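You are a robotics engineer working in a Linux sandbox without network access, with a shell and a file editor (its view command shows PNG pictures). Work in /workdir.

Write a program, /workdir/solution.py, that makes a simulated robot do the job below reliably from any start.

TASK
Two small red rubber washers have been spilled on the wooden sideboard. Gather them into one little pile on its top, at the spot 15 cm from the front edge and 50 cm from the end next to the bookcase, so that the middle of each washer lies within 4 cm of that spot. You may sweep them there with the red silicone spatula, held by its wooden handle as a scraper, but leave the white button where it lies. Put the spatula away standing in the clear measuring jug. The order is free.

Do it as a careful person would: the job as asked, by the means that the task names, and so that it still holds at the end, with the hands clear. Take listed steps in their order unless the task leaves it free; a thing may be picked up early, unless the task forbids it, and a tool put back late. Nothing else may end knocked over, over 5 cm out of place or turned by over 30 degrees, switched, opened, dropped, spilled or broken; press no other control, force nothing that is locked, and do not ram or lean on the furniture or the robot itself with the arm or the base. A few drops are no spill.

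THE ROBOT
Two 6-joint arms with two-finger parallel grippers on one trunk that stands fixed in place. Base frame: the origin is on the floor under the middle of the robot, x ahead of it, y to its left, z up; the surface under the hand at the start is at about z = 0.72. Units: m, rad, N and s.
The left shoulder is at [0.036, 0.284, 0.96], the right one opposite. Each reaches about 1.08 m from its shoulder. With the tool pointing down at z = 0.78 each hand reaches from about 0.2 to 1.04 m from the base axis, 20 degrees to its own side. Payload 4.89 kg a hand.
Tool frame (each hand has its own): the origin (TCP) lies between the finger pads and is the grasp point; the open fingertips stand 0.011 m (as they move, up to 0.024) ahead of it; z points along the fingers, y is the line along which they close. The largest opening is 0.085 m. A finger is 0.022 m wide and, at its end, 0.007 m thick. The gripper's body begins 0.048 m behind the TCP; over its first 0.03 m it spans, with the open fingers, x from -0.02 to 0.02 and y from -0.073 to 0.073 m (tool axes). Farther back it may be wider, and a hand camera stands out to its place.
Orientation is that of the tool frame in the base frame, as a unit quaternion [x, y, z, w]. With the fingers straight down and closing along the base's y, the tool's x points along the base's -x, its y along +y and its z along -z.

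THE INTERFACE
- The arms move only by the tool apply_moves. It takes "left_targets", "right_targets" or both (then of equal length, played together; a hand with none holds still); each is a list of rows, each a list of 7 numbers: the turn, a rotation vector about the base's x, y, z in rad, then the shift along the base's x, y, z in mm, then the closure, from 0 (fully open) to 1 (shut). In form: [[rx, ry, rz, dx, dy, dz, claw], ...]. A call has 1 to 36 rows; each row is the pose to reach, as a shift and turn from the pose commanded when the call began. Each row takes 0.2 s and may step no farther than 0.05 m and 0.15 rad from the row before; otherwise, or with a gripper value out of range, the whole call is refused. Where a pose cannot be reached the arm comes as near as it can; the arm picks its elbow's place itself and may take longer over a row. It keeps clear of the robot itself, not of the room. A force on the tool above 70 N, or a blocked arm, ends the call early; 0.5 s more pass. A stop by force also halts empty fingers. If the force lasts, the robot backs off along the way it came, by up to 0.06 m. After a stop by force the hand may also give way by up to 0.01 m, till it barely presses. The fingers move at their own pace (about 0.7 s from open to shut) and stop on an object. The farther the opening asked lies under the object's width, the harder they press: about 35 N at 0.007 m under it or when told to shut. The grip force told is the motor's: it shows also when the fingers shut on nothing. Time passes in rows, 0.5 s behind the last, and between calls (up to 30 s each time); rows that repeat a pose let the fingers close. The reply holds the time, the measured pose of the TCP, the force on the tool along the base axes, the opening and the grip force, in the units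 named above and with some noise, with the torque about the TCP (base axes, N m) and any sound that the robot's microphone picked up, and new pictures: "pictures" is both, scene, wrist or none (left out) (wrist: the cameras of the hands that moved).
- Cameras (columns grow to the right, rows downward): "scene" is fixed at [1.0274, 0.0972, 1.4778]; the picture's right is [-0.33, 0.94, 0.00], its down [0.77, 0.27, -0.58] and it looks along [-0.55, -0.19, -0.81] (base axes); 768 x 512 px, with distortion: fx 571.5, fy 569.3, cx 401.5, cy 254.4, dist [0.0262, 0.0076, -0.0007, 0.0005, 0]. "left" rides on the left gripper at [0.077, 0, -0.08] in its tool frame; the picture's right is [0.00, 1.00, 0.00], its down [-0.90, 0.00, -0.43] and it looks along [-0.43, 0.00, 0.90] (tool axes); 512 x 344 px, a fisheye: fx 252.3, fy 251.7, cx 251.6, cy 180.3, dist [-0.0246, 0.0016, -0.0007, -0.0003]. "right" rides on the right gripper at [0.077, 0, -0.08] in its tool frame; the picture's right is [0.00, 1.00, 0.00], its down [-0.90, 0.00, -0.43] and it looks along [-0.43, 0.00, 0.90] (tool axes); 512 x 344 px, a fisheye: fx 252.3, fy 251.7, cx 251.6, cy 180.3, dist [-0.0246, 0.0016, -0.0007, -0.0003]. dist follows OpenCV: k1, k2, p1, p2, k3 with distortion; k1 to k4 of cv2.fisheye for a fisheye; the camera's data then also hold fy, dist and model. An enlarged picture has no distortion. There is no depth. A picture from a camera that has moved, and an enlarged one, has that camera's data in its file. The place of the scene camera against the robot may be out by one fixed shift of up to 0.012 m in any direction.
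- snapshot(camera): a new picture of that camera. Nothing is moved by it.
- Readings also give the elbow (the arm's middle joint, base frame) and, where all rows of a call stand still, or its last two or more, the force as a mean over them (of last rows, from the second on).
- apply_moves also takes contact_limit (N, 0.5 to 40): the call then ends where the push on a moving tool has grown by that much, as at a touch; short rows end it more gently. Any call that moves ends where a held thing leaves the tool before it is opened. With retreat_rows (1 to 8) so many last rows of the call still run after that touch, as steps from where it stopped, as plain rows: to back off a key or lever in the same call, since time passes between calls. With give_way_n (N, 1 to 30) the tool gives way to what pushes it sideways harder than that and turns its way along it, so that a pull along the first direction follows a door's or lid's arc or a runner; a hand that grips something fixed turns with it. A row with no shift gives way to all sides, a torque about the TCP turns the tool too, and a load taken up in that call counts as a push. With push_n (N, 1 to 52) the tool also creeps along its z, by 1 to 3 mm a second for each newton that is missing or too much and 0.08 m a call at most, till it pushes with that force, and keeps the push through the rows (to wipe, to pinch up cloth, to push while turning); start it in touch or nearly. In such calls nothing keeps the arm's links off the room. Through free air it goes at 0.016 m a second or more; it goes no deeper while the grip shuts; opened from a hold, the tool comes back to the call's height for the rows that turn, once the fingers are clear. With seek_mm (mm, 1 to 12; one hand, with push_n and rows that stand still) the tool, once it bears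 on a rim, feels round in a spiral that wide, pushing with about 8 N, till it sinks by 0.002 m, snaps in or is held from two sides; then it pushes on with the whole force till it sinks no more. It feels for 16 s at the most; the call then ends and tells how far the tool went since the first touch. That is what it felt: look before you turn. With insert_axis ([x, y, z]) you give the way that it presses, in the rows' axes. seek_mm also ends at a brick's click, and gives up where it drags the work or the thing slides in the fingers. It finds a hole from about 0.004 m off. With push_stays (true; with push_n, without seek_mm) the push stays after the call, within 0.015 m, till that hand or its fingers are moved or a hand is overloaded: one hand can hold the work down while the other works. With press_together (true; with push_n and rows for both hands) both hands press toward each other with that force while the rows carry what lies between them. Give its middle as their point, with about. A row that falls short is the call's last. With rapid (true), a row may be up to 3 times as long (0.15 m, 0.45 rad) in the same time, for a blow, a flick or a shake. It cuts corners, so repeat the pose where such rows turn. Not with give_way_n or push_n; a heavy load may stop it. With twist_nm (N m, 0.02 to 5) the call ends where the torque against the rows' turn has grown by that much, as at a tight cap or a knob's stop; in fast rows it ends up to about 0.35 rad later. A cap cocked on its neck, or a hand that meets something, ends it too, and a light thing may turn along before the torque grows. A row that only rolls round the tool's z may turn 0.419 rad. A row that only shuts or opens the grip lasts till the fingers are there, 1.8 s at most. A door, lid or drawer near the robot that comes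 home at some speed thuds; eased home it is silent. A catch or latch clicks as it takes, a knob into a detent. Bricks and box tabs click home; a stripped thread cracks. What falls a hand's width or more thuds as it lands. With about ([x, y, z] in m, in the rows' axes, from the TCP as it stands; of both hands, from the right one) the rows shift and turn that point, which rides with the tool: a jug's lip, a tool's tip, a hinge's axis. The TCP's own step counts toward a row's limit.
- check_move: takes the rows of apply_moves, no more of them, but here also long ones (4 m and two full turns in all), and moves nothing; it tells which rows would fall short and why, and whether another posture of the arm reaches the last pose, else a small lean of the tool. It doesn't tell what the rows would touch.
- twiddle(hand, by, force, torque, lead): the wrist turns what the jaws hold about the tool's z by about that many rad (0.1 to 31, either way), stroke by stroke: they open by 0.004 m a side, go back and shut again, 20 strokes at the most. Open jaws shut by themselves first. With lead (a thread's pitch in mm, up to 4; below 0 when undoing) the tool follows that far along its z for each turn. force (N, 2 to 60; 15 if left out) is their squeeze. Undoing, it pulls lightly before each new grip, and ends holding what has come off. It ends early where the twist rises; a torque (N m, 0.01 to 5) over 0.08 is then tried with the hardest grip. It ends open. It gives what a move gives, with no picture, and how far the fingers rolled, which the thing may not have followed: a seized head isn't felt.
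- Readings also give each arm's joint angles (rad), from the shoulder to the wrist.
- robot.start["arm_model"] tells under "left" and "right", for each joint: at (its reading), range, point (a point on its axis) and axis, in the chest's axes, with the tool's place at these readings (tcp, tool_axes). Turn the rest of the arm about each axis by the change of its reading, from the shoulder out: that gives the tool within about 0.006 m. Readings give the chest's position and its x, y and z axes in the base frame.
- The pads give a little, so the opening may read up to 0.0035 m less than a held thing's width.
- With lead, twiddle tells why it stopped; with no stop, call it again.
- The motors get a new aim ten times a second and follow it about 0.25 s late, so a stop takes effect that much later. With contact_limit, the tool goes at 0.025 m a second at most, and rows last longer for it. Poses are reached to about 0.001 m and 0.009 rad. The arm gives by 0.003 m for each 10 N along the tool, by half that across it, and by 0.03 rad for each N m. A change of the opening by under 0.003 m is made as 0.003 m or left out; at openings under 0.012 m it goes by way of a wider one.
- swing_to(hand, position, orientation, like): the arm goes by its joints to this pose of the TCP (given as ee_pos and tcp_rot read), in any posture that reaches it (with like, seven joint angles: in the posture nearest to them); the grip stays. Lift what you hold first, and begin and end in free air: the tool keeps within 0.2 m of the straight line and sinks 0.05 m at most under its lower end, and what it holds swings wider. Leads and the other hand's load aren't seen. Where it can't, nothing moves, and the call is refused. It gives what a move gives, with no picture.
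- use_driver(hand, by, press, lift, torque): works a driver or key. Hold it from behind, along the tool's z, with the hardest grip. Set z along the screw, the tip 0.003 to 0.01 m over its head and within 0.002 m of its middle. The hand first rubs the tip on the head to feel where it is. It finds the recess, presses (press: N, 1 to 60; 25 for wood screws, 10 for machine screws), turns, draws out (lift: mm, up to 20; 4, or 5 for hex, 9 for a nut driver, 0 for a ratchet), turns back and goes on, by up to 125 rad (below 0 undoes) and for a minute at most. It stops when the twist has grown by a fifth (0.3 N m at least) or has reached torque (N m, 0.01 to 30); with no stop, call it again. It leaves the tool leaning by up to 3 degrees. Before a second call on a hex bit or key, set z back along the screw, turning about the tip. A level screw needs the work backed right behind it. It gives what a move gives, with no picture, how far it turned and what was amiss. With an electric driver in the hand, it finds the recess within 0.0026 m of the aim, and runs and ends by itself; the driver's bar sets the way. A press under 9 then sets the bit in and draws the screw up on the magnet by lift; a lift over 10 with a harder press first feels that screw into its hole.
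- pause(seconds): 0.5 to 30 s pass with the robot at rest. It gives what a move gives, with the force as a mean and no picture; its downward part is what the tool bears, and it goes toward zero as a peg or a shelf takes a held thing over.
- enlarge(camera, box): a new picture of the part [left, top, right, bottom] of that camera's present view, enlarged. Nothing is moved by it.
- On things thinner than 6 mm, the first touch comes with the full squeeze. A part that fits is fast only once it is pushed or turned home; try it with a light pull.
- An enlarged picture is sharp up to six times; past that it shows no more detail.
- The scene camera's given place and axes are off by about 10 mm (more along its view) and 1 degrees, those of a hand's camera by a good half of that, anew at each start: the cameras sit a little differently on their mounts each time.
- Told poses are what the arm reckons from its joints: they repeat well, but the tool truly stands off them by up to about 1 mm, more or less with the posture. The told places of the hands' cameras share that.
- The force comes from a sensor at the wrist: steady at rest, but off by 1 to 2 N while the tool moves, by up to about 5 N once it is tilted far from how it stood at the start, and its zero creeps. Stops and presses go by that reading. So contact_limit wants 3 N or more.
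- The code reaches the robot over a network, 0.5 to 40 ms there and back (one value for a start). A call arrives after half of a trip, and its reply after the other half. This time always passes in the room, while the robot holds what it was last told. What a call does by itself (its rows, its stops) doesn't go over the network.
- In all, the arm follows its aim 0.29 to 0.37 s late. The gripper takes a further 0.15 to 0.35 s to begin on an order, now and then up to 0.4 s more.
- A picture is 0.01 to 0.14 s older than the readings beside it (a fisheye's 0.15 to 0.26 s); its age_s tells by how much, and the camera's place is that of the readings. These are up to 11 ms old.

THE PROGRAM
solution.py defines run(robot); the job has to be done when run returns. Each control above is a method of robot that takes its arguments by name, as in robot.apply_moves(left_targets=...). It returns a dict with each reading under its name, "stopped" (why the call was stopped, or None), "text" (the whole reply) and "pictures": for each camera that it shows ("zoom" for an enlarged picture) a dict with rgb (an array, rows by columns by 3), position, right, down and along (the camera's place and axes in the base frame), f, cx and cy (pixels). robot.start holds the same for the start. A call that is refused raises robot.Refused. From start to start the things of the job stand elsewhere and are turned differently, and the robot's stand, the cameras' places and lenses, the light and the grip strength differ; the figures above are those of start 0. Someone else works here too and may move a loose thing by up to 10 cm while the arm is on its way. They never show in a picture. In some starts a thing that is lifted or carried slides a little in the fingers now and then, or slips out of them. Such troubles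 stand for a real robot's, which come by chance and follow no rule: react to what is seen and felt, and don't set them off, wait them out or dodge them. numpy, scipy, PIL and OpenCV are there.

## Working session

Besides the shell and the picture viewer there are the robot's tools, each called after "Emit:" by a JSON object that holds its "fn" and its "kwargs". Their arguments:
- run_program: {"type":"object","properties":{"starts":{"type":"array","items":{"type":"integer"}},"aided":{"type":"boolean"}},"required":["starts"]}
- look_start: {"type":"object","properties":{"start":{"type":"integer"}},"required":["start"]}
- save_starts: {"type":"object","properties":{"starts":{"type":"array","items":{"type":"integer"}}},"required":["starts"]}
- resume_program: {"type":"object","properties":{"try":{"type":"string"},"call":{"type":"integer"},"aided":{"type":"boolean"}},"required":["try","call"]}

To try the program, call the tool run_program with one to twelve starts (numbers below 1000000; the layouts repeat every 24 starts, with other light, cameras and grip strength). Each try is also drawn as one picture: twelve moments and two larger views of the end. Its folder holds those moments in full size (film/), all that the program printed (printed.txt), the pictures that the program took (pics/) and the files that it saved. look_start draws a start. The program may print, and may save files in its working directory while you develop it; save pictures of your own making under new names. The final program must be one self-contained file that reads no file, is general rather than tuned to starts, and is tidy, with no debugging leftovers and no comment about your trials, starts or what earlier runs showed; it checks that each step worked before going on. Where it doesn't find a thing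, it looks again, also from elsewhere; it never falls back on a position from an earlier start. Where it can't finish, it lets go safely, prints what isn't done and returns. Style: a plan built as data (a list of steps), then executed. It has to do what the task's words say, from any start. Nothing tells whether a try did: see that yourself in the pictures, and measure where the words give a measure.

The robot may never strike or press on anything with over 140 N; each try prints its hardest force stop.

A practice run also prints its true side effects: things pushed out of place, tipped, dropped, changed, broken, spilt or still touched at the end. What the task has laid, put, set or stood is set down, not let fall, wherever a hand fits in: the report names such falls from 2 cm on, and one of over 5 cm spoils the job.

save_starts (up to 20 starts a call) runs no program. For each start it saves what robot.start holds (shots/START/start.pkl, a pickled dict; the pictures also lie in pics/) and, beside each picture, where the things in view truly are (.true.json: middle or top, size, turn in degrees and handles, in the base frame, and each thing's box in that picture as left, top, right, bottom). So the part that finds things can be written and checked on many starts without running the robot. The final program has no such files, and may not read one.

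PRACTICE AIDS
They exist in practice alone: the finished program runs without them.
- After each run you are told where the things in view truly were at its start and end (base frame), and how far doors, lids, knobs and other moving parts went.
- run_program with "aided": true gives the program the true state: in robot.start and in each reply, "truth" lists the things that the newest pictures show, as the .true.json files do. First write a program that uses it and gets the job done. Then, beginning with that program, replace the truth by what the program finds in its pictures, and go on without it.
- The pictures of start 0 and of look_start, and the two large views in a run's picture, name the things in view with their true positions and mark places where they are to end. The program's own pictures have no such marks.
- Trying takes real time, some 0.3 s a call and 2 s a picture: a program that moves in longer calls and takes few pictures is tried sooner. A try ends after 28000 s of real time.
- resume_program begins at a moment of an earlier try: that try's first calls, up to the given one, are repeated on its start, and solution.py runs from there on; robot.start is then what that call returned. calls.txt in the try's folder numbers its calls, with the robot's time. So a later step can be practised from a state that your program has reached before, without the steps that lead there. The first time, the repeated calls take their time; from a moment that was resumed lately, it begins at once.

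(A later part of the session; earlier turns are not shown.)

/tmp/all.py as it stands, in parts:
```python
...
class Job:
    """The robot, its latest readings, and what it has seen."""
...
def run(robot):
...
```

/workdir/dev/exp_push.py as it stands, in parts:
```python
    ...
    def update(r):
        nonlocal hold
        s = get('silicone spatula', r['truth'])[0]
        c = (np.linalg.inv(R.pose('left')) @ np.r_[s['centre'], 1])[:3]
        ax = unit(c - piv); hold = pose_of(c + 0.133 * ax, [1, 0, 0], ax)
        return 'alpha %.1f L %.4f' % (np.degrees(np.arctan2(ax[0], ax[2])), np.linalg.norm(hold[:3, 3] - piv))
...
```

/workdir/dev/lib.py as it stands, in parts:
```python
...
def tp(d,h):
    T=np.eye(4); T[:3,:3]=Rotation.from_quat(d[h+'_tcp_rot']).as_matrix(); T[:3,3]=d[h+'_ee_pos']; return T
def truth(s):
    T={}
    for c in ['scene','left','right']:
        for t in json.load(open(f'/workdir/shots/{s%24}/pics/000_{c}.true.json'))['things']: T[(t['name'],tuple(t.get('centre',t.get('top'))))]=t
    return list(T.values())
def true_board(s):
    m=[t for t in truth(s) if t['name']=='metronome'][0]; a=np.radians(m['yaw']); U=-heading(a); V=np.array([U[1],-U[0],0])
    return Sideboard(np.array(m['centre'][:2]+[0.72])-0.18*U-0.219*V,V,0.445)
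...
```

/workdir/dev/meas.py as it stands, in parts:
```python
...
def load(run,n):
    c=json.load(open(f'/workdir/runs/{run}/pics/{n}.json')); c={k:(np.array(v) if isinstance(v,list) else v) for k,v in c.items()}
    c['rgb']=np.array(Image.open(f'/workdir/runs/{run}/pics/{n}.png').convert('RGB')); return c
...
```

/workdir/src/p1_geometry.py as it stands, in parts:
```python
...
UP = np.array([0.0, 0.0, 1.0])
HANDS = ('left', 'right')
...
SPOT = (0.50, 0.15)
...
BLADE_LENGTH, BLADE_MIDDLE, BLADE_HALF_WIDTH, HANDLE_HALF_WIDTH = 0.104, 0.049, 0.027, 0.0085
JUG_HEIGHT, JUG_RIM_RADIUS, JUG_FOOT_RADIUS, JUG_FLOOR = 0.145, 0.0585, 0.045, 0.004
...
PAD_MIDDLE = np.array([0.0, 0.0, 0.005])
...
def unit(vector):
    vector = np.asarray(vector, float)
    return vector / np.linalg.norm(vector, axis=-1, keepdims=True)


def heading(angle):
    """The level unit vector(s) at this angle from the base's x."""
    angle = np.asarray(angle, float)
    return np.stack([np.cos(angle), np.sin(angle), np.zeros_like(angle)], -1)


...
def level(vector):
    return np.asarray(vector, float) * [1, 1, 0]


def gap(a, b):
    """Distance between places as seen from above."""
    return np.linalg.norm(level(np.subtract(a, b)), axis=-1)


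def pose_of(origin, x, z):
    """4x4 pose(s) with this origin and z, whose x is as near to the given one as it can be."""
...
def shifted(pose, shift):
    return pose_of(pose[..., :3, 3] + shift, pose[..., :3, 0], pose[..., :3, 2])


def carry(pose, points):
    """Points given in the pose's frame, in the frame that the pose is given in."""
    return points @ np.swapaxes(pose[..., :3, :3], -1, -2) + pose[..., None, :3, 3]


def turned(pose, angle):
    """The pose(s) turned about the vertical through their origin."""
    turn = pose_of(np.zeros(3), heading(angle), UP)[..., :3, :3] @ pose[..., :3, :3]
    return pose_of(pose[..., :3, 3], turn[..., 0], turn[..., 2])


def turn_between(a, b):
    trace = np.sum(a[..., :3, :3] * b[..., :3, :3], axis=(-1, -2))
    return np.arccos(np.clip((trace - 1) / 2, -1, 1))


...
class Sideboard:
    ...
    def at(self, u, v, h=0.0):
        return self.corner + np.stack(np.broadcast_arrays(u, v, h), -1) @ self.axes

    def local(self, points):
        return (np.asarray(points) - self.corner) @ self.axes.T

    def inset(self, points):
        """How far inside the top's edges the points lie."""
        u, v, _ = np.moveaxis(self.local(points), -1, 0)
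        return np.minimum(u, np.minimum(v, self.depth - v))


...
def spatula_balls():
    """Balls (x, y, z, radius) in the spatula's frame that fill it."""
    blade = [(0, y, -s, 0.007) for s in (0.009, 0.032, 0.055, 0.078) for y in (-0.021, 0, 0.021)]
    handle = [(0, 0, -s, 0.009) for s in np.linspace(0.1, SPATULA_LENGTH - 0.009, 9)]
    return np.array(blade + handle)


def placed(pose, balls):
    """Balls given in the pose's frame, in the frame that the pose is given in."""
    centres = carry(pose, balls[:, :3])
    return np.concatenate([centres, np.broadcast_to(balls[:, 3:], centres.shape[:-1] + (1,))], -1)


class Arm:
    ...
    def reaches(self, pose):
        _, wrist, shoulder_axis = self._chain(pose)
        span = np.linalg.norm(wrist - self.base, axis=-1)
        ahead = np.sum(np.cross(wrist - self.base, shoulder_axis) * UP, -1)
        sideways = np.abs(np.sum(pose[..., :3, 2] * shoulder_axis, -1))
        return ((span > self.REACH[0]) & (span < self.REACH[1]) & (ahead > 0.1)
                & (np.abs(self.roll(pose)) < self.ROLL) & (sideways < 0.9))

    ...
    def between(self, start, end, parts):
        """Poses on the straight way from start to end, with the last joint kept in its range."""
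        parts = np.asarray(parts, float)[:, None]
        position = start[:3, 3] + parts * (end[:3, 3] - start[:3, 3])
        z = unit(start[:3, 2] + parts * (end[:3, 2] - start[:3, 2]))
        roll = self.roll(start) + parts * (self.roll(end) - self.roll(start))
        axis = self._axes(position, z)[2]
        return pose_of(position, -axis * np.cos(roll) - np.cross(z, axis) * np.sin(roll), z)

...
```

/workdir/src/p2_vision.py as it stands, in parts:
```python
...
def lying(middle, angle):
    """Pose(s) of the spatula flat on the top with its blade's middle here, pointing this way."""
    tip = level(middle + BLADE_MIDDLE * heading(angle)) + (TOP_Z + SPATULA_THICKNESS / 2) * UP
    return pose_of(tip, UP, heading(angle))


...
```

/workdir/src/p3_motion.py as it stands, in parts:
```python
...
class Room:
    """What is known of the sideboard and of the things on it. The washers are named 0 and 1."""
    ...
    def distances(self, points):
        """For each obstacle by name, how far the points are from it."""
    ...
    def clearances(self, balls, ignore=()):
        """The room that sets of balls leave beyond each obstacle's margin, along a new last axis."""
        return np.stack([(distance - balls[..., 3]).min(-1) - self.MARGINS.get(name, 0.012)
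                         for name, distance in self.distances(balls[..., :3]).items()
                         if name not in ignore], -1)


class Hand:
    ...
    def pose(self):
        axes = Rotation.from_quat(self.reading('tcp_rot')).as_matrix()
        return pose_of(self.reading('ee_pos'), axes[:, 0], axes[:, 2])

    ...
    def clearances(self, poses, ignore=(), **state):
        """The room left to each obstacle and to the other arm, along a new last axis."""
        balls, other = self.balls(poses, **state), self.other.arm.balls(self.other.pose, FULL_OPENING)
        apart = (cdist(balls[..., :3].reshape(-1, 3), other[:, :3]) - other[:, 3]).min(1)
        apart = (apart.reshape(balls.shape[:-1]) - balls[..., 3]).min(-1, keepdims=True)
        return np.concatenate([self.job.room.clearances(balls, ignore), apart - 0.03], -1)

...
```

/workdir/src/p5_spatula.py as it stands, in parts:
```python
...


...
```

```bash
        """Bring the hand's camera to where it has these points in clear view, and look."""
        points = np.reshape(points, (-1, 3))
        bearings = np.radians(np.arange(0, 360, 30))
        turns = np.concatenate([turned(hand.pose, bearings), pose_of(UP, heading(bearings), -UP)])
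        right, down, distance = grid((-0.4, 0, 0.4), (-0.45, -0.2, 0.1), (0.25, 0.32, 0.4, 0.5))
        sights = carry(hand.camera, distance[:, None] * unit(np.column_stack([right, down, 1 + 0 * down])))
        poses = shifted(turns[:, None], points.mean(0) - carry(turns, sights)).reshape(-1, 4, 4)
        poses = np.concatenate([shifted(hand.pose, np.arange(0, 0.1, 0.02)[:, None] * UP), poses])
        poses = poses[hand.room_left(poses) > 0.02]
        poses = poses[self._in_view(hand, poses, points, through)]
        sight = (poses @ hand.camera)[:, :3, 3] - points.mean(0)
        hand.travel(poses[np.argsort(effort(poses, hand.pose) + 0.6 * np.sum(sight ** 2, -1) / sight[:, 2])])
        return self.look(hand)

    def _in_view(self, hand, poses, points, through):
        """For each pose, whether the camera sees all the points from above, with nothing between."""
        cameras = poses @ hand.camera
        x, y, z = np.moveaxis(carry(np.linalg.inv(cameras), points), -1, 0)
        sights = points - cameras[:, None, :3, 3]
        good = (np.abs(x) < z) & (np.abs(y) < 0.62 * z) & (unit(sights)[..., 2] < -0.6)
        body = hand.balls(poses)[:, None]
        offsets = body[..., :3] - cameras[:, None, None, :3, 3]
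        part = np.clip(np.sum(offsets * sights[:, :, None], -1) / np.sum(sights ** 2, -1)[..., None], 0, 1)
        passing = np.linalg.norm(offsets - part[..., None] * sights[:, :, None], axis=-1)
        own = np.linalg.norm(offsets, axis=-1) < body[..., 3] + 0.02
        good &= np.all(own | (passing > 1.2 * body[..., 3] + 0.018 * part), -1)
        rays = points[:, None] - np.linspace(0.06, 0.9, 15)[:, None] * sights[:, :, None]
        for name, distance in self.room.distances(rays).items():
            if name in {'jug', 'metronome', 'bookcase', 'trunk'} - set(through):
                good &= distance.min(-1) > 0.008
        return good.all(-1)

    def note(self, views):
        """Bring the places of the things up to date; gives the names of what these views show."""
        room = self.room
        seen = self._note_washers(views) | self._note_jug(views)
        if all(hand.hold is None for hand in self.hands):
            seen |= self._note_spatula(views)
        room.metronome = self._place_of(views, metronome_solid(room.board), room.metronome)[0]
        whites = [(view, place) for view in views for place in find_discs(view, room.board, WHITE)]
        for (_, place), *others in cluster(whites, 0.012):
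            if others and (room.button is None or gap(place, room.button) < MOVED_AT_MOST):
                room.button = place
                break
        room.missing -= seen
        return seen

    def _note_washers(self, views):
        room = self.room
        reds = [(view, place) for view in views for place in find_discs(view, room.board, RED)]
        sightings = [group[0] for group in cluster(reds, 0.014)][:6]

        def misfit(name, sighting):
            if sighting is None:
                return MOVED_AT_MOST
            distance = gap(sighting[1], room.washers[name]) if name in room.washers else 0
            return min(distance, 0.9 * MOVED_AT_MOST) if name in room.missing else distance

        pair = min(itertools.permutations(sightings + [None, None], 2),
                   key=lambda pair: misfit(0, pair[0]) + misfit(1, pair[1]))
        seen = {name: sighting for name, sighting in enumerate(pair) if sighting is not None}
        for name, (view, place) in seen.items():
            if name in room.missing or view.grain(place) < 0.0022 or gap(place, room.washers[name]) > 0.008:
                room.washers[name] = place
        return set(seen)

    def _place_of(self, views, solid, last, anywhere=False):
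        """Where a solid thing stands now, and whether the views show it."""
        place, match = (None, 0) if last is None else fit_solid(views, solid, last)
        if match < 0.55:
            other, other_match = find_solid(views, self.room.board, solid, None if anywhere else last)
            if other_match > match + 0.08:
                place, match = other, other_match
        return (place, True) if match > 0.42 else (last, False)

    def _note_jug(self, views):
        room, last = self.room, self.room.jug
        room.jug, seen = self._place_of(views, jug_solid(), last, 'jug' in room.missing)
        if seen and (room.jug_handle is None or gap(room.jug, last) > 0.015):
            room.jug_handle = find_jug_handle(views, room.jug)
        return {'jug'} if seen else set()

    def _note_spatula(self, views):
        room = self.room
        if room.jug is not None:
            reds = np.array([red_in_jug(view, room.board, room.jug) for view in views])
            if np.sum(reds > 0.25) > 1 and not np.any(reds < 0.25):
                room.stowed = True
                return {'spatula'}
        pose = find_spatula(views, room.board, room.spatula)
        if pose is None:
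            return set()
        room.spatula, room.stowed = pose, False
        return {'spatula'}

    def expect(self, name, seen, what):
        """Have a thing searched for unless it was seen."""
        if name not in seen:
            self.room.missing.add(name)
            raise Setback(f'{what} is not where it was')


# Places for the left hand over the top, as u, v and the angle by which its camera looks toward the end.
OUTLOOKS = ((0.85, 0.08, 0.0), (0.70, 0.10, 1.2), (0.48, 0.00, 0.0), (0.42, 0.08, -1.2), (0.28, 0.00, 0.4))


def go_to_outlook(job, number):
    """Bring the left hand to an outlook; each time round, they lie a little elsewhere."""
    board, hand = job.room.board, job.left
    lap, index = divmod(number, len(OUTLOOKS))
    u, v, angle = np.add(OUTLOOKS[index], np.sin(2.0 * lap) * np.array([0.06, 0.04, 0.5]))
    pose = pose_of(board.at(u, v, 0.33), -heading(azimuth(board.backward) - angle), -UP)
    inward, up = grid(np.arange(0, 0.3, 0.02), (0, 0.04, 0.08, 0.12))
    shifts = inward[:, None] * unit(level(hand.arm.base - pose[:3, 3])) + up[:, None] * UP
    poses = shifted(pose, shifts[np.argsort(inward + up)])
    hand.travel(poses[hand.room_left(poses) > 0.025])


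def survey(job):
    """Raise both hands, look over the top from several sides, and measure it."""
    room = job.room
    for hand in (job.right, job.left):
        if not hand.is_parked():
            hand.move([shifted(hand.pose, max(TOP_Z + 0.38 - hand.pose[2, 3], 0) * UP), hand.arm.parked()])
    views = [job.view(camera) for camera in CAMERAS]
    room.board = rough_sideboard(job.first_views + views)
    room.board = find_end(job.first_views + views, room.board)
    for index in range(len(OUTLOOKS)):
        go_to_outlook(job, (job.rounds[survey] - 1) * len(OUTLOOKS) + index)
        views.append(job.view('left'))
    calibrate(views, room.board, job.errors)
    room.board = fit_edges(views, find_end(views, room.board))
    job.note(views)
    room.surveyed = True


def search(job):
    """Look for what is missing from another side."""
    job.right.park()
    go_to_outlook(job, job.rounds[search] + 1)
    job.look(job.left)


E
cat > src/p5_spatula.py <<'E'
# ---------------------------------------------------------------------------- handling the spatula

# To sweep, the left hand pinches the handle near its end, nearly in line with it. The fingers get
# round the handle like that where it stands out over the front edge.
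WORK_ANGLE, WORK_LENGTHS, OVERHANG = np.radians(27), (0.222, 0.229, 0.236), 0.042
HALF_OPEN, HOVER = 0.5, 0.05

Grip = namedtuple('Grip', 'hand hold cost')


def carrying_grips(job):
    """Ways to pinch the handle where it lies on the top, with the fingertips just clear of that."""
    grips = []
    angles = np.radians([30, 45, 60, 75, 90, 105, 120, -60, -75, -90, -105, -120, -135, -150])
    for hand, angle, length in itertools.product(job.hands, angles, (0.125, 0.145, 0.17, 0.195)):
        hold = hold_of(angle, length)
        hold = pose_of(hold[:3, 3], np.sign(angle) * hold[:3, 0], hold[:3, 2])
        upright, leaning = abs(np.sin(angle)), abs(np.cos(angle))
        rise = (0.0235 - PAD_MIDDLE[2]) * upright + 0.011 * leaning + 0.0015 - SPATULA_THICKNESS / 2
        cost = 0.5 * leaning ** 2 + 3 * (length - 0.125) + (0.3 if hand is job.right else 0)
        grips.append(Grip(hand, shifted(hold, -rise * hold[:3, 0]), cost))
    return grips


def grip_room(hand, hold, spatulas):
    """The room left for taking or laying the spatula at these poses with this hold."""
    tools = spatulas @ np.linalg.inv(hold)
    left = hand.room_left(tools, ('spatula',), opening=FULL_OPENING * (1 - HALF_OPEN))
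    return np.where(hand.arm.reaches(shifted(tools, HOVER * UP)), left, -np.inf)


def bare_places(room, spatulas):
    """Those of these poses at which the spatula lies clear of everything else."""
    left = room.clearances(placed(spatulas, spatula_balls()), ('spatula', 'sideboard'))
    return spatulas[left.min(-1) > 0.012]


def places_at_edge(job):
    """Poses with the handle out over the front edge, where the left hand can take it for sweeping."""
    board = job.room.board
    u, slant = grid(np.arange(0.1, 1.0, 0.025), np.radians(np.arange(-45, 46, 9)))
    angle = azimuth(board.backward) + slant
    places = bare_places(job.room, lying(
        board.at(u, -OVERHANG) + (WORK_LENGTHS[0] - BLADE_MIDDLE) * heading(angle), angle))
    hold = hold_of(WORK_ANGLE, WORK_LENGTHS[0])
    left = np.min([grip_room(job.left, hold, turned(places, slack)) for slack in (-0.04, 0, 0.04)], 0)
    roll = job.left.arm.roll(places @ np.linalg.inv(hold))
    return places[(left > 0.004) & (np.abs(roll) < Arm.ROLL - 0.1)]


def places_on_top(room):
    """Poses with all of the spatula on the top."""
    u, v, angle = grid(np.arange(0.3, 0.95, 0.06), (0.05, 0.11, 0.17, 0.23), np.radians(np.arange(0, 360, 20)))
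    places = lying(room.board.at(u, v), angle)
    ends = carry(places, np.array([[0, 0, 0], [0, 0, -SPATULA_LENGTH]]))
    return bare_places(room, places[room.board.inset(ends).min(-1) > 0.02])


def plan_carry(job):
    """A grip and a place to carry the spatula to: the front edge, or a stop on the way there."""
    room, grips, edge = job.room, carrying_grips(job), places_at_edge(job)
    now = [grip for grip in grips if grip_room(grip.hand, grip.hold, room.spatula[None])[0] > 0]

    def costs(some_grips, places):
        return np.array([np.where(grip_room(grip.hand, grip.hold, places) > 0, grip.cost, np.inf)
                         for grip in some_grips]).reshape(len(some_grips), len(places))

    def first_feasible(places, onward):
        total = costs(now, places) + onward + effort(places, room.spatula)
        for flat in np.argsort(total, axis=None)[:min(np.isfinite(total).sum(), 12)]:
            grip, place = now[flat // len(places)], places[flat % len(places)]
            start, end = shifted(np.stack([room.spatula, place]) @ np.linalg.inv(grip.hold), HOVER * UP)
            if grip.hand.route(start, end, ('spatula',), hold=grip.hold, opening=0.02) is not None:
                return grip, place
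        return None

    slant = np.arccos(np.clip(edge[:, :3, 2] @ room.board.backward, -1, 1))
    plan = first_feasible(edge, 0.2 * slant)
    if plan is None:
        stops = places_on_top(room)
        onward = [grip for grip, row in zip(grips, costs(grips, edge)) if np.isfinite(row).any()]
        plan = first_feasible(stops, costs(onward, stops).min(0, initial=np.inf))
    if plan is None:
        raise Setback('no way was found to bring the spatula to the front edge')
    return plan


def pick_up(job, hand, hold):
    """Take the spatula with this hold; tells False where a look from close by shows it elsewhere."""
    room, expected = job.room, job.room.spatula
    hand.other.park()
    if hand.closure != HALF_OPEN:
        hand.grip(HALF_OPEN)
    tool = expected @ np.linalg.inv(hold)
    heights = shifted(tool, np.array([0.1, 0.075, HOVER])[:, None] * UP)
    hand.travel(heights[hand.room_left(heights) > 0])
    job.expect('spatula', job.look(hand), 'the spatula')
    if effort(room.spatula, expected) > 0.02 or grip_room(hand, hold, room.spatula[None])[0] < 0:
        return False
    tool = room.spatula @ np.linalg.inv(hold)
    hand.move(shifted(tool, 0.03 * UP))
    if hand.move(tool, 0.004, limit=5) and effort(hand.pose, tool) > 0.003:
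        raise Setback('the fingers met something on the way to the handle')
    hand.grip(1.0)
    if not hand.grips_handle():
        raise Setback('the fingers missed the handle')
    hand.hold, room.spatula = hold, None
    hand.move(shifted(hand.pose, HOVER * UP), 0.015)
    return True


def lay_down(job, hand, places):
    """Lay the spatula at the first of these places that the hand gets to, and look at it."""
    tools = np.reshape(places, (-1, 4, 4)) @ np.linalg.inv(hand.hold)
    hand.travel(shifted(tools, HOVER * UP))
    above = hand.pose
    hand.move(shifted(above, (0.02 - HOVER) * UP))
    hand.move(shifted(above, -HOVER * UP), 0.003, limit=6)
    laid = hand.pose @ hand.hold
    hand.grip(HALF_OPEN)
    hand.hold, job.room.spatula = None, laid
    hand.move(above, 0.015)
    job.expect('spatula', job.look_at(hand, carry(laid, np.array([[0, 0, 0], [0, 0, -0.2]]))), 'the spatula')


def put_down(job):
    """Lay the spatula at the front edge or, failing that, wherever the top is bare."""
    hand = next(hand for hand in job.hands if hand.hold is not None)
    places = [each[grip_room(hand, hand.hold, each) > 0] for each in (places_at_edge(job), places_on_top(job.room))]
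    lay_down(job, hand, np.concatenate(
        [each[np.argsort(effort(each, hand.pose @ hand.hold))[:4]] for each in places]))


def holds_spatula(job):
    return any(hand.hold is not None for hand in job.hands)


def holds_for_sweeping(job):
    """Whether the left hand has the handle near its end, with enough of it between the pads."""
    hold = job.left.hold
    return (hold is not None and hold[2, 2] > np.cos(np.radians(44)) and hold[0, 0] > 0
            and 0.2 < np.linalg.norm(hold[:3, 3] - PAD_MIDDLE) < SPATULA_LENGTH - 0.014)


def take_spatula(job):
    """Take the spatula for sweeping or, where it doesn't lie right for that, lay it better."""
    if holds_spatula(job):
        put_down(job)
        return
    for hold in hold_of(WORK_ANGLE, WORK_LENGTHS):
        if grip_room(job.left, hold, job.room.spatula[None])[0] > 0.002:
            pick_up(job, job.left, hold)
            return
    grip, place = plan_carry(job)
    if pick_up(job, grip.hand, grip.hold):
        lay_down(job, grip.hand, place)


E
cat > src/p6_sweep.py <<'E'
# ---------------------------------------------------------------------------- sweeping

# The blade skims just over the top with its tip ahead, like a scraper. A stroke may be made in
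# several styles: the blade's tilt, the face that pushes, and how far behind the washer it comes down.
Style = namedtuple('Style', 'tilt face behind cost')
STYLES = [Style(np.radians(tilt), face, behind, tilt_cost + face_cost + behind_cost)
          for tilt, tilt_cost in ((11, 0), (5, 0.04), (0, 0.1), (-8, 0.12))
          for face, face_cost in ((1, 0), (-1, 0.03))
          for behind, behind_cost in ((0.03, 0), (0.021, 0.05))]
SKIM, LONGEST_STROKE, BLADE_TO_WASHER, WASHERS_APART = 0.0007, 0.1, 0.014, 0.026

Stroke = namedtuple('Stroke', 'cost style start end')


def stroke_poses(job, style, washer, target, count):
    """The tool's poses along a stroke in this style that brings a washer to the target."""
    way = unit(level(target - washer))
    tips = level(np.linspace(washer - style.behind * way, target - BLADE_TO_WASHER * way, count))
    axis = np.sin(style.tilt) * way - np.cos(style.tilt) * UP
    return pose_of(tips + TOP_Z * UP, style.face * way, axis) @ np.linalg.inv(job.left.hold)


def best_stroke(job, name, washer, target):
    """The best stroke from here to the target that the arm can make, or None."""
    hand, room = job.left, job.room
    poses = np.stack([stroke_poses(job, style, washer, target, 6) for style in STYLES])
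    setting_down = hand.room_left(shifted(poses[:, :1], np.array([0.001, 0.03])[:, None] * UP), (name,))
    along = hand.room_left(shifted(poses[:, 1:, None], np.array([0.001, 0.03])[:, None] * UP), (0, 1))
    possible = ((setting_down.min(1) > 0) & (along.min((1, 2)) > 0)
                & (room.board.inset((poses[:, 0] @ hand.hold)[:, :3, 3]) > 0.002))
    strokes = [Stroke(0.05 + gap(washer, target) + style.cost + 0.08 * job.stalls[style.tilt, style.face]
                      + 0.15 * effort(way[0], hand.pose), style, way[0], way[-1])
               for style, way, good in zip(STYLES, poses, possible) if good]
    return min(strokes, key=lambda stroke: stroke.cost, default=None)


def strokes_along(job, name, washer, target):
    """The strokes that take a washer straight to the target, or None."""
    line = np.linspace(washer, target, 30)
    if any(distance.min() < min(distance[0], WASHER_RADIUS + 0.008) - 1e-4 for obstacle, distance
           in job.room.distances(line).items() if obstacle in ('jug', 'metronome', 'button')):
        return None
    stops = np.linspace(washer, target, int(np.ceil(gap(washer, target) / LONGEST_STROKE)) + 1)
    strokes = []
    for start, end in zip(stops, stops[1:]):
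        strokes.append(best_stroke(job, name, start, end))
        if strokes[-1] is None:
            return None
    return strokes


def pushed_along(other, washer, targets):
    """Where the other washer ends when this one is swept straight to each target."""
    way = unit(level(targets - washer))
    ahead = np.sum((other - washer) * way, -1)
    aside = np.abs(np.cross(way, other - washer)[..., 2])
    front = gap(targets, washer) + np.sqrt(np.maximum(WASHERS_APART ** 2 - aside ** 2, 0))
    caught = (ahead > -0.03) & (aside < BLADE_HALF_WIDTH + 0.008)
    return other + np.where(caught, np.maximum(front - ahead, 0), 0)[..., None] * way


def plan_stroke(job, name):
    """The first stroke on the best way to the pile: straight, or round one corner."""
    room, washer = job.room, job.room.washers[name]
    spot, other = level(room.spot) + washer[2] * UP, room.washers.get(1 - name, washer + 1)
    radius, angle = grid((0.005, 0.01, 0.015, 0.02), np.radians(np.arange(0, 360, 30)))
    goals = spot + radius[:, None] * heading(angle)
    corners = top_cells(room.board, 0.02, WASHER_HEIGHT / 2).reshape(-1, 3)
    corners = corners[(room.board.inset(corners) > 0.045) & (gap(corners, washer) > 0.025)
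                      & (gap(corners, spot) > 0.04) & (gap(corners, washer) + gap(corners, spot) < gap(washer, spot) + 0.3)]

    def ways_from(start, count):
        """The best goals from this place, each with the least that the way there can cost."""
        moved = pushed_along(other, start, goals)
        partner = moved if gap(other, spot) < 0.06 else goals + WASHERS_APART * unit(level(other - spot))
        untidy = (gap(goals, spot) ** 2 + gap(partner, spot) ** 2) / 0.004 + 3 * gap(moved, other)
        untidy[gap(goals, start) < 0.005] = np.inf
        return [(untidy[index], goals[index]) for index in np.argsort(untidy)[:count]]

    ways = [(untidy, [washer, goal]) for untidy, goal in ways_from(washer, 12)]
    ways += [(untidy + 0.1 + 3 * gap(pushed_along(other, washer, corner), other), [washer, corner, goal])
             for corner in corners for untidy, goal in ways_from(corner, 2)]
    bounds = [extra + sum(0.05 * np.ceil(length / LONGEST_STROKE) + length for length in gap(way[1:], way[:-1]))
              for extra, way in ways]
    best, first = np.inf, None
    for index in np.argsort(bounds):
        if bounds[index] + 0.06 > best:
            break
        extra, way = ways[index]
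        legs = list(itertools.takewhile(bool, (strokes_along(job, name, *leg) for leg in zip(way, way[1:]))))
        cost = extra + sum(stroke.cost for leg in legs for stroke in leg)
        if len(legs) == len(way) - 1 and cost < best:
            best, first = cost, legs[0][0]
    if first is None:
        raise Setback('no way was found to sweep a washer to the spot')
    return first


def make_stroke(hand, stroke):
    """Feel for the top, skim along it, and lift off; gives where the washer should now lie."""
    way = unit(level(stroke.end[:3, 3] - stroke.start[:3, 3]))
    hand.travel(shifted(stroke.start, 0.025 * UP))
    if hand.move(shifted(stroke.start, 0.007 * UP), 0.004, limit=3):
        raise Setback('the blade met something above the top')
    if not hand.move(shifted(stroke.start, -0.012 * UP), 0.001, limit=3):
        raise Setback('the blade did not find the top')
    lift = (hand.pose[2, 3] - stroke.start[2, 3] + SKIM) * UP
    hand.move(shifted(stroke.start, lift))
    hand.move(shifted(stroke.end, lift), 0.005, limit=4)
    reached = hand.pose
    hand.move([shifted(reached, 0.002 * UP - 0.01 * way), shifted(reached, 0.035 * UP - 0.01 * way)], 0.012)
    return level((reached @ hand.hold)[:3, 3] + BLADE_TO_WASHER * way) + (TOP_Z + WASHER_HEIGHT / 2) * UP


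def strays(job):
    """The washers that are still to be swept, the nearest to the spot first."""
    room = job.room
    allowed = 0.021 if job.rounds[sweep] < 16 else SPOT_RADIUS - 0.008
    away = {name: gap(place, room.spot) for name, place in room.washers.items() if name not in room.missing}
    return sorted((name for name in away if away[name] > allowed), key=away.get)


def gathered(job):
    room = job.room
    return not room.missing & {0, 1} and all(gap(place, room.spot) < SPOT_RADIUS - 0.004
                                             for place in room.washers.values())


def sweep(job):
    """Make one stroke, and see what it did."""
    hand, room = job.left, job.room
    name = strays(job)[0]
    job.right.park()
    if job.watched != name:
        job.watched = name
        job.expect(name, job.look_at(hand, room.washers[name]), 'a washer')
        return
    job.watched = None
    stroke, before = plan_stroke(job, name), room.washers[name]
    room.washers[name] = make_stroke(hand, stroke)
    job.expect(name, job.look_at(hand, room.washers[name]), 'a washer')
    job.watched = name
    if gap(room.washers[name], before) < 0.3 * (gap(stroke.start[:3, 3], stroke.end[:3, 3]) - 0.016):
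        job.stalls[stroke.style.tilt, stroke.style.face] += 1


E
cat > src/p7_plan.py <<'E'
# ---------------------------------------------------------------------------- putting the spatula away

JUG_LEAN = np.radians(20)


def ways_into_jug(job):
    """For each way to lean the spatula into the jug, best first: the tool's poses from above to the floor."""
    hand, foot = job.left, job.room.jug
    swing, face = grid(np.radians(np.arange(-180, 180, 15)), (-1, 1))
    away = heading(azimuth(foot - hand.arm.base) + swing)[:, None]
    part = np.linspace(0, 1, 5)[:, None]
    tips = foot + 0.02 * part * away + ((JUG_HEIGHT + 0.03) * (1 - part) + JUG_FLOOR * part) * UP
    axis = np.sin(JUG_LEAN) * away - np.cos(JUG_LEAN) * UP
    tools = pose_of(tips, face[:, None, None] * away, axis) @ np.linalg.inv(hand.hold)
    drawn_back = shifted(tools[:, -1], -0.1 * tools[:, -1, :3, 2])
    good = ((hand.room_left(tools, ('jug', 'sideboard')).min(1) > 0.005)
            & (hand.room_left(drawn_back, ('jug', 'sideboard')) > 0))
    return tools[good][np.argsort(effort(tools[good, 0], hand.pose))]


def stand_in_jug(job):
    """Lean the spatula into the jug till it touches the floor, let go, and draw the hand back."""
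    hand, room = job.left, job.room
    ways, pile_stood = ways_into_jug(job), gathered(job)
    hand.travel(ways[:, 0])
    job.expect('jug', job.look(hand), 'the jug')
    ways = ways_into_jug(job)
    if len(ways) == 0 or effort(ways[0, 0], hand.pose) > 0.025 or gathered(job) < pile_stood:
        return
    above, floor = ways[0, 0], ways[0, -1]
    down = unit(floor[:3, 3] - above[:3, 3])
    hand.move(above)
    stands = (not hand.move(shifted(floor, -0.02 * down), 0.005, limit=3)
              and hand.move(shifted(floor, -0.02 * UP), 0.0015, limit=3))
    job.look(hand)
    if not stands or gathered(job) < pile_stood:
        hand.move(above, 0.01)
        raise Setback('a washer has been moved' if stands else 'the blade did not come to the floor of the jug')
    hand.grip(HALF_OPEN)
    hand.hold, room.stowed = None, True
    hand.move(shifted(hand.pose, -0.1 * hand.pose[:3, 2]), 0.012)
    job.expect('spatula', job.look_at(hand, room.jug + 0.05 * UP, through=('jug',)), 'the spatula')


def clear_hands(job):
    """Raise the hands out of the way, after a last look at the pile."""
    try:
        if not job.left.is_parked():
            job.look_at(job.left, job.room.spot)
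    finally:
        for hand in job.hands:
            hand.park()


def recover(job):
    """After a setback, open empty fingers and lift off whatever they were near."""
    job.watched = None
    for hand in job.hands:
        if hand.hold is None and hand.closure > HALF_OPEN:
            hand.grip(HALF_OPEN)
        lifted = shifted(hand.pose, 0.04 * UP)
        if job.room.surveyed and hand.room_left(hand.pose[None])[0] < 0.02 and hand.arm.reaches(lifted):
            hand.move(lifted, 0.012)


# ---------------------------------------------------------------------------- the plan

Step = namedtuple('Step', 'goal action ready done rounds')

PLAN = [
    Step('measure the sideboard', survey, rounds=3,
         ready=lambda job: True,
         done=lambda job: job.room.surveyed),
    Step('find the washers, the spatula and the jug', search, rounds=20,
         ready=lambda job: job.room.surveyed,
         done=lambda job: not job.room.missing),
    Step('take the spatula by its handle', take_spatula, rounds=18,
         ready=lambda job: not job.room.missing & {'spatula', 'jug'},
         done=lambda job: holds_for_sweeping(job) or job.room.stowed),
    Step('sweep the washers together at the spot', sweep, rounds=40,
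         ready=holds_for_sweeping,
         done=lambda job: not strays(job)),
    Step('stand the spatula in the jug', stand_in_jug, rounds=8,
         ready=lambda job: job.left.hold is not None,
         done=lambda job: job.room.stowed),
    Step('let go of the spatula', put_down, rounds=3,
         ready=lambda job: True,
         done=lambda job: not holds_spatula(job)),
    Step('clear the hands', clear_hands, rounds=3,
         ready=lambda job: job.room.surveyed and not holds_spatula(job),
         done=lambda job: all(hand.is_parked() for hand in job.hands)),
]


def next_step(job):
    """The first step that can be taken and isn't done, or None."""
    return next((step for step in PLAN if job.rounds[step.action] < step.rounds
                 and step.ready(job) and not step.done(job)), None)


def run(robot):
    job = Job(robot)
    while step := next_step(job):
        job.rounds[step.action] += 1
        try:
            step.action(job)
        except Setback as setback:
            print(f'Trying to {step.goal}: {setback}.')
            with contextlib.suppress(Setback):
                recover(job)
    results = {'the washers lie at the spot': job.room.surveyed and gathered(job),
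               'the spatula stands in the jug': job.room.stowed and 'spatula' not in job.room.missing,
               'the hands are clear': all(hand.is_parked() for hand in job.hands)}
    for result, holds in results.items():
        print('Done:' if holds else 'Not done:', result)
E
sed -i 's/^import heapq/import contextlib\nimport heapq/' src/p1_geometry.py
sed -i 's/        self.rounds, self.stalls = Counter(), Counter()/        self.rounds, self.stalls, self.watched = Counter(), Counter(), None/' src/p4_looking.py
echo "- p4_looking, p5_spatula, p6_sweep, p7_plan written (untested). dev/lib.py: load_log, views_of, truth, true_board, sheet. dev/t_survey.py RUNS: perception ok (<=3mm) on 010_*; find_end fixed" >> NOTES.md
cat src/p*.py > /tmp/all.py; python3 -m pyflakes /tmp/all.py 2>&1 | head; wc -l /tmp/all.py
```

```text
python3.13: No module named pyflakes
1534 /tmp/all.py
```

```bash
cd /workdir && cat > dev/mock.py <<'E'
"""Kinematic stand-in for the robot, with perception replaced by the truth: tests the planners."""
exec(open('/workdir/dev/lib.py').read())
import traceback
JUGS={16:((0.831,-0.041),-28),17:((1.007,0.058),-152),18:((1.06,0.243),144),23:((0.936,0.154),34)}
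class Fake:
    class Refused(Exception): pass
    def __init__(s,n,seed=None):
        s.start=pickle.load(open(f'/workdir/shots/{n}/start.pkl','rb')); s.d={k:v for k,v in s.start.items() if k!='pictures'}
        tr=truth(n); g=lambda k:[t for t in tr if t['name']==k]; s.board=b=true_board(n); f=lambda p,h=0:np.array([p[0],p[1],.72+h])
        s.washers={i:f(t['centre'],.002) for i,t in enumerate(g('tap washer'))}; s.button=f(g('coat button')[0]['centre'],.002); s.metronome=f(g('metronome')[0]['centre'])
        j=(g('water jug')[0]['top'],g('water jug')[0]['yaw']) if g('water jug') else JUGS[n]; s.jug,s.jug_handle=f(j[0]),np.radians(j[1])
        t=g('silicone spatula')[0]; a=np.radians(t['yaw']); s.spatula=lying(f(t['centre'])+(.133-BLADE_MIDDLE)*heading(a),a)
        s.pose={h:tp(s.d,h) for h in HANDS}; s.held=None; s.stowed=False; s.clock=0; s.calls=0; s.looks=0; s.events=[]; s.rng=np.random.default_rng(seed or 0)
        if seed:
            what=s.rng.choice(['spatula','jug','w0','w1'])
            for _ in range(200):
                sh=s.rng.uniform(.04,.1)*heading(s.rng.uniform(0,7)); R=Room(); R.board=b; R.surveyed=True
                for k in('button','metronome','jug','jug_handle','spatula'): setattr(R,k,getattr(s,k))
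                R.washers=dict(s.washers)
                if what=='spatula': new=turned(shifted(s.spatula,sh),s.rng.uniform(-.4,.4)); B=placed(new,spatula_balls()); ig='spatula'
                elif what=='jug': new=s.jug+sh; B=np.array([[*(new+.02*UP),.05],[*(new+.08*UP+.06*heading(s.jug_handle)),.05]]); ig='jug'
                else: ig=int(what[1]); new=s.washers[ig]+sh; B=np.array([[*new,.012]])
                if R.clearances(B,(ig,'sideboard')).min()>.005 and (b.inset(B[:,:3])-B[:,3]).min()>.01 and (what!='jug' or gap(new,b.at(*SPOT))>.11):
                    if ig in(0,1): s.washers[ig]=new
                    else: setattr(s,what,new)
                    s.events.append(f'moved {what} {(b.axes@sh)[:2].round(2)}'); break
    def apply_moves(s,contact_limit=None,**k):
        (key,rows),=k.items(); h=key[:-8]; A=s.pose[h]; stopped=None; prev=np.zeros(6); s.calls+=1; s.clock+=.5; assert len(rows)<=36
        for r in np.array(rows):
            if np.linalg.norm(r[3:6]-prev[3:])>50 or (Rotation.from_rotvec(r[:3])*Rotation.from_rotvec(prev[:3]).inv()).magnitude()>.15: raise s.Refused('step')
            prev=r[:6]; T=np.eye(4); T[:3,:3]=Rotation.from_rotvec(r[:3]).as_matrix()@A[:3,:3]; T[:3,3]=A[:3,3]+r[3:6]/1000; s.clock+=.2
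            if s.held and s.held[0]==h:
                S=T@s.held[1]; old=s.spatula
                if abs(S[2,2])>.8:
                    floor=.72+(JUG_FLOOR if gap(S[:3,3],s.jug)<.04 else 0)
                    if S[2,3]<floor-1e-5: assert contact_limit,'rammed'; T[2,3]+=floor-S[2,3]; S=T@s.held[1]; stopped='touch'
                    if S[2,3]<.723 and gap(S[:3,3],old[:3,3])>1e-4:
                        e=unit(level(S[:3,3]-old[:3,3]))
                        for i in (0,1):
                            w=s.washers[i]; a=(w-S[:3,3])@e
                            if 0<a<.014 and abs(np.cross(e,w-S[:3,3])[2])<.028: s.washers[i]=w+(.014-a)*(e+np.cross(UP,e)*s.rng.normal(0,.2))+e*(s.rng.random()<.03)*.018
                            o=s.washers[1-i]-s.washers[i]
                            if np.linalg.norm(o)<.024: s.washers[1-i]=s.washers[i]+.024*unit(o)
                s.spatula=S
            s.pose[h]=T
            if stopped: break
        c=rows[-1][6]; w=.085*(1-c)
        if c==1:
            if not s.held:
                H=np.linalg.inv(s.pose[h])@s.spatula; s.held=(h,H); s.events.append(f'{h[0]}:a{np.degrees(np.arctan2(H[0,2],H[2,2])):.0f},L{np.linalg.norm(H[:3,3]-PAD_MIDDLE):.3f}')
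            w=.017
        elif s.held and s.held[0]==h:
            s.held=None; s.stowed=abs(s.spatula[2,2])>.8
            s.events.append('jug' if s.stowed else 'laid %s %.0f'%(s.board.local(s.spatula[:3,3])[:2].round(2),np.degrees(np.arctan2(s.spatula[:3,2]@s.board.along,s.spatula[:3,2]@s.board.backward))))
        s.d.update({h+'_ee_pos':s.pose[h][:3,3].copy(),h+'_tcp_rot':Rotation.from_matrix(s.pose[h][:3,:3]).as_quat(),h+'_grip_width':w,'stopped':stopped})
        return dict(s.d)
def _note(job,views):
    s,r=job.robot,job.room; s.looks+=1
    for k in('button','metronome','jug','jug_handle'): setattr(r,k,getattr(s,k))
    r.washers={i:w+level(s.rng.normal(0,.001,3)) for i,w in s.washers.items()}; r.stowed=s.stowed; r.missing=set()
    if not s.held: r.spatula=s.spatula if s.stowed else turned(shifted(s.spatula,level(s.rng.normal(0,.001,3))),s.rng.normal(0,.005))
    return {0,1,'jug','spatula'}
Job.view=lambda job,*a:job
Job.note=_note
find_hold=lambda job,tool:job.robot.held[1]
rough_sideboard=lambda v:v[0].robot.board
find_end=fit_edges=lambda v,b:b
calibrate=lambda *a:None
_ms=make_stroke
def make_stroke(hand,st):
    hand.job.robot.events.append('%d%s%s'%(round(np.degrees(st.style.tilt)),'fb'[st.style.face<0],'*'*(st.style.behind<.025))); return _ms(hand,st)
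if __name__=='__main__':
    import io
    for a in sys.argv[1:]:
        n,seed=(list(map(int,a.split(':')))+[None])[:2]; F=Fake(n,seed); t=time.time(); out=io.StringIO()
        try:
            with contextlib.redirect_stdout(out): run(F)
        except Exception: traceback.print_exc(limit=-3)
        msgs=Counter(l for l in out.getvalue().splitlines() if not l.startswith('Done'))
        print(a,'%.0fs %dc %dl cpu %.0f|'%(F.clock,F.calls,F.looks,time.time()-t),' '.join(F.events),'|',[round(1000*gap(w,F.board.at(*SPOT))) for w in F.washers.values()],dict(msgs) or '',flush=True)
E
timeout 550 python3 dev/mock.py 0 1 2 3 2>&1 | tail -30
```

```text
0 179s 64c 13l cpu 5| r:a120,L0.145 laid [0.25 0.14] -36 l:a27,L0.222 11f 11f 11f jug | [10, 17] 
Traceback (most recent call last):
  File "/workdir/src/p3_motion.py", line 188, in _play
    return self.job.call('apply_moves', **{f'{self.name}_targets': rows}, **options)['stopped']
           ~~~~~~~~~~~~~^^^^^^^^^^^^^^^^^^^^^^^^^^^^^^^^^^^^^^^^^^^^^^^^^^^^^^^^^^^^
  File "/workdir/src/p4_looking.py", line 15, in call
    reply = getattr(self.robot, control)(**arguments)
  File "/workdir/dev/mock.py", line 36, in apply_moves
    if S[2,3]<floor-1e-5: assert contact_limit,'rammed'; T[2,3]+=floor-S[2,3]; S=T@s.held[1]; stopped='touch'
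                                 ^^^^^^^^^^^^^
AssertionError: rammed
1 93s 34c 6l cpu 2| l:a-135,L0.125 laid [0.34 0.14] -36 l:a27,L0.222 11f | [208, 14] 
2 187s 70c 14l cpu 5| r:a105,L0.125 laid [0.42 0.18] -9 l:a27,L0.222 11f 11f 11f 11f jug | [16, 15] 
3 211s 83c 16l cpu 21| l:a-90,L0.126 laid [0.57 0.18] -0 l:a27,L0.222 11f 5f 11f 11f 11f 11f jug | [15, 12] 
```

```bash
cd /workdir && python3 - <<'E'
s=open('src/p1_geometry.py').read()
s=s.replace('''        roll = self.roll(start) + parts * (self.roll(end) - self.roll(start))
''','''        if turn_between(start, end) < 0.2 and abs(self.roll(end) - self.roll(start)) < 1:
            return pose_of(position, start[:3, 0] + parts * (end[:3, 0] - start[:3, 0]), z)
        roll = self.roll(start) + parts * (self.roll(end) - self.roll(start))
''')
open('src/p1_geometry.py','w').write(s)
E
export OMP_NUM_THREADS=1 OPENBLAS_NUM_THREADS=1
(timeout 550 python3 dev/mock.py 1 4 5 6 7 8 9 10 11 12 13 > /tmp/m1 2>&1 & timeout 550 python3 dev/mock.py 14 15 16 17 18 19 20 21 22 23 > /tmp/m2 2>&1; wait); cat /tmp/m1 /tmp/m2 | cut -c1-420
```

```text
Traceback (most recent call last):
  File "/workdir/src/p3_motion.py", line 188, in _play
    return self.job.call('apply_moves', **{f'{self.name}_targets': rows}, **options)['stopped']
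           ~~~~~~~~~~~~~^^^^^^^^^^^^^^^^^^^^^^^^^^^^^^^^^^^^^^^^^^^^^^^^^^^^^^^^^^^^
  File "/workdir/src/p4_looking.py", line 15, in call
    reply = getattr(self.robot, control)(**arguments)
  File "/workdir/dev/mock.py", line 36, in apply_moves
    if S[2,3]<floor-1e-5: assert contact_limit,'rammed'; T[2,3]+=floor-S[2,3]; S=T@s.held[1]; stopped='touch'
                                 ^^^^^^^^^^^^^
AssertionError: rammed
1 93s 34c 6l cpu 2| l:a-135,L0.125 laid [0.34 0.14] -36 l:a27,L0.222 11f | [208, 14] 
4 177s 67c 14l cpu 5| l:a-135,L0.125 laid [0.54 0.14] -36 l:a27,L0.222 11f 11f 11f 11f jug | [18, 10] 
5 211s 84c 16l cpu 7| l:a-90,L0.126 laid [0.67 0.18] -0 l:a27,L0.222 11f 11f 11f 11f 11f 11f jug | [15, 9] 
6 162s 61c 13l cpu 4| l:a-135,L0.146 laid [0.67 0.14] -36 l:a27,L0.222 11b 11b 11b jug | [11, 16] 
7 44s 15c 3l cpu 15|  | [116, 51] {'Trying to take the spatula by its handle: no way was found to bring the spatula to the front edge.': 17, 'Not done: the washers lie at the spot': 1, 'Not done: the spatula stands in the jug': 1}
8 147s 54c 12l cpu 3| l:a-135,L0.146 laid [0.72 0.14] -36 l:a27,L0.222 11f 11b jug | [15, 19] 
9 164s 61c 13l cpu 3| l:a-120,L0.126 laid [0.6  0.18] -0 l:a27,L0.222 11f 11f 11f jug | [10, 19] 
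10 34s 11c 2l cpu 18|  | [122, 48] {'Trying to take the spatula by its handle: no way was found to bring the spatula to the front edge.': 18, 'Not done: the washers lie at the spot': 1, 'Not done: the spatula stands in the jug': 1}
11 30s 8c 2l cpu 16|  | [92, 96] {'Trying to take the spatula by its handle: no way was found to bring the spatula to the front edge.': 18, 'Not done: the washers lie at the spot': 1, 'Not done: the spatula stands in the jug': 1}
12 155s 59c 13l cpu 4| l:a90,L0.125 laid [0.58 0.18] -0 l:a27,L0.222 11f 11b 11b jug | [9, 15] 
13 125s 47c 29l cpu 226| l:a-90,L0.126 laid [0.58 0.18] -0 l:a27,L0.222 11f 11f 11f 11f 11f 11f 11f 11f 11f 11f 11f 11f 11f 11f 11f 11f 11f 11f 11f 11f jug | [440, 17] {'Trying to sweep the washers together at the spot: there is no free way for the left arm.': 19, 'Not done: the washers lie at the spot': 1}
14 183s 71c 15l cpu 10| l:a105,L0.126 laid [0.72 0.18] -0 l:a27,L0.222 11f 11f 11b 11b 11b jug | [15, 9] 
15 179s 69c 14l cpu 5| l:a-90,L0.126 laid [0.63 0.18] -0 l:a27,L0.222 11f 11f 11f 11f jug | [18, 10] 
16 174s 64c 13l cpu 6| l:a105,L0.171 laid [0.6  0.18] -0 l:a27,L0.222 11f 11f 11f jug | [10, 15] 
17 166s 65c 16l cpu 5| l:a90,L0.126 laid [0.65 0.18] -0 l:a27,L0.222 11f 11f 11b 11b jug | [10, 15] 
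18 187s 73c 16l cpu 5| l:a-135,L0.125 laid [0.52 0.14] -36 l:a27,L0.222 11f 11f 11f 11f 11b jug | [9, 15] 
19 187s 74c 16l cpu 6| l:a-75,L0.126 laid [0.8  0.18] -0 l:a27,L0.222 11f 11f 11f 11f 11f jug | [10, 15] 
20 176s 67c 14l cpu 5| r:a-105,L0.125 laid [0.42 0.18] -9 l:a27,L0.222 11f 11f 11f 11f jug | [10, 14] 
21 162s 63c 14l cpu 4| l:a90,L0.125 laid [0.59 0.14] -36 l:a27,L0.222 11f 11f 11f 11f jug | [4, 20] 
Traceback (most recent call last):
  File "/workdir/src/p3_motion.py", line 188, in _play
    return self.job.call('apply_moves', **{f'{self.name}_targets': rows}, **options)['stopped']
           ~~~~~~~~~~~~~^^^^^^^^^^^^^^^^^^^^^^^^^^^^^^^^^^^^^^^^^^^^^^^^^^^^^^^^^^^^
  File "/workdir/src/p4_looking.py", line 15, in call
    reply = getattr(self.robot, control)(**arguments)
  File "/workdir/dev/mock.py", line 36, in apply_moves
    if S[2,3]<floor-1e-5: assert contact_limit,'rammed'; T[2,3]+=floor-S[2,3]; S=T@s.held[1]; stopped='touch'
                                 ^^^^^^^^^^^^^
AssertionError: rammed
22 125s 46c 7l cpu 10| r:a-75,L0.146 laid [0.07 0.14] -36 l:a27,L0.236 11f 5f | [427, 16] 
Traceback (most recent call last):
  File "/workdir/src/p3_motion.py", line 188, in _play
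    return self.job.call('apply_moves', **{f'{self.name}_targets': rows}, **options)['stopped']
           ~~~~~~~~~~~~~^^^^^^^^^^^^^^^^^^^^^^^^^^^^^^^^^^^^^^^^^^^^^^^^^^^^^^^^^^^^
  File "/workdir/src/p4_looking.py", line 15, in call
    reply = getattr(self.robot, control)(**arguments)
  File "/workdir/dev/mock.py", line 36, in apply_moves
    if S[2,3]<floor-1e-5: assert contact_limit,'rammed'; T[2,3]+=floor-S[2,3]; S=T@s.held[1]; stopped='touch'
                                 ^^^^^^^^^^^^^
AssertionError: rammed
23 82s 33c 5l cpu 2| l:a90,L0.126 laid [0.45 0.18] -0 l:a27,L0.222 11b | [278, 19] 
```

```bash
cd /workdir; export OMP_NUM_THREADS=1 OPENBLAS_NUM_THREADS=1; sed -i 's/traceback.print_exc(limit=-3)/print([(f.name,f.lineno) for f in traceback.extract_tb(sys.exc_info()[2])],repr(sys.exc_info()[1]))/' dev/mock.py; timeout 200 python3 dev/mock.py 1 23 | cut -c1-400
cat > /tmp/t.py <<'E'
__name__='x'; exec(open('/workdir/dev/mock.py').read())
np.set_printoptions(legacy='1.25',suppress=True,linewidth=200)
for n in (7,10,11):
    F=Fake(n); job=Job(F); job.rounds[survey]=1; survey(job); room=job.room; b=room.board
    print(n,'tip',b.local(room.spatula[:3,3]).round(2),'end',b.local(carry(room.spatula,np.array([[0,0,-.266]]))[0]).round(2),'jug',b.local(room.jug).round(2),[b.local(w)[:2].round(2) for w in room.washers.values()])
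    E=places_at_edge(job); print(' edge',len(E),[(b.local(p[:3,3])[0].round(2),round(np.degrees(np.arctan2(p[:3,2]@b.along,p[:3,2]@b.backward)))) for p in E][:12])
    G=carrying_grips(job)
    for g in G:
        T=room.spatula@np.linalg.inv(g.hold)
        if g.hand.arm.reaches(T) and abs(g.hold[:3,3]@g.hold[:3,2]-.135)<.045 and g.hand.name=='left':
            print('  ',g.hand.name[0],round(np.degrees(np.arctan2(g.hold[0,2],g.hold[2,2]))),round(g.cost,2),g.hand.arm.reaches(shifted(T,HOVER*UP)),g.hand.clearances(T,('spatula',),opening=.0425).min().round(3),g.hand.clearances(T,('spatula',),opening=.0425).argmin(),(grip_room(g.hand,g.hold,E)>0).sum(),end=';')
    print(list(room.distances(UP)))
E
python3 /tmp/t.py
```

```text
[('<module>', 77), ('run', 106), ('sweep', 136), ('look_at', 46), ('travel', 168), ('move', 150), ('_play', 188), ('call', 15), ('apply_moves', 36)] AssertionError('rammed')
1 93s 34c 6l cpu 3| l:a-135,L0.125 laid [0.34 0.14] -36 l:a27,L0.222 11f | [208, 14] 
[('<module>', 77), ('run', 106), ('sweep', 141), ('look_at', 46), ('travel', 168), ('move', 150), ('_play', 188), ('call', 15), ('apply_moves', 36)] AssertionError('rammed')
23 82s 33c 5l cpu 3| l:a90,L0.126 laid [0.45 0.18] -0 l:a27,L0.222 11b | [278, 19] 
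7 tip [0.73 0.25 0.01] end [0.47 0.22 0.01] jug [0.69 0.06 0.  ] [array([0.4 , 0.09]), array([0.49, 0.1 ])]
 edge 69 [(-0.01, -36), (0.02, -36), (0.04, -36), (0.07, -36), (0.24, -36), (0.27, -27), (0.31, -18), (0.27, -36), (0.3, -27), (0.29, -36), (0.55, 0), (0.54, -9)]
['trunk', 'wall', 'sideboard', 'bookcase', 0, 1, 'button', 'metronome', 'jug', 'spatula']
10 tip [0.63 0.28 0.01] end [0.89 0.23 0.01] jug [1.01 0.1  0.  ] [array([0.39, 0.1 ]), array([0.53, 0.11])]
 edge 92 [(-0.01, -36), (0.02, -36), (0.04, -36), (0.07, -36), (0.24, -36), (0.27, -27), (0.31, -18), (0.27, -36), (0.3, -27), (0.29, -36), (0.44, -9), (0.43, -18)]
['trunk', 'wall', 'sideboard', 'bookcase', 0, 1, 'button', 'metronome', 'jug', 'spatula']
11 tip [0.96 0.2  0.01] end [0.69 0.21 0.01] jug [0.95 0.07 0.  ] [array([0.41, 0.12]), array([0.59, 0.13])]
 edge 69 [(0.04, -36), (0.07, -36), (0.24, -36), (0.27, -27), (0.31, -18), (0.27, -36), (0.3, -27), (0.33, -18), (0.53, 36), (0.29, -36), (0.32, -27), (0.32, -36)]
['trunk', 'wall', 'sideboard', 'bookcase', 0, 1, 'button', 'metronome', 'jug', 'spatula']
```

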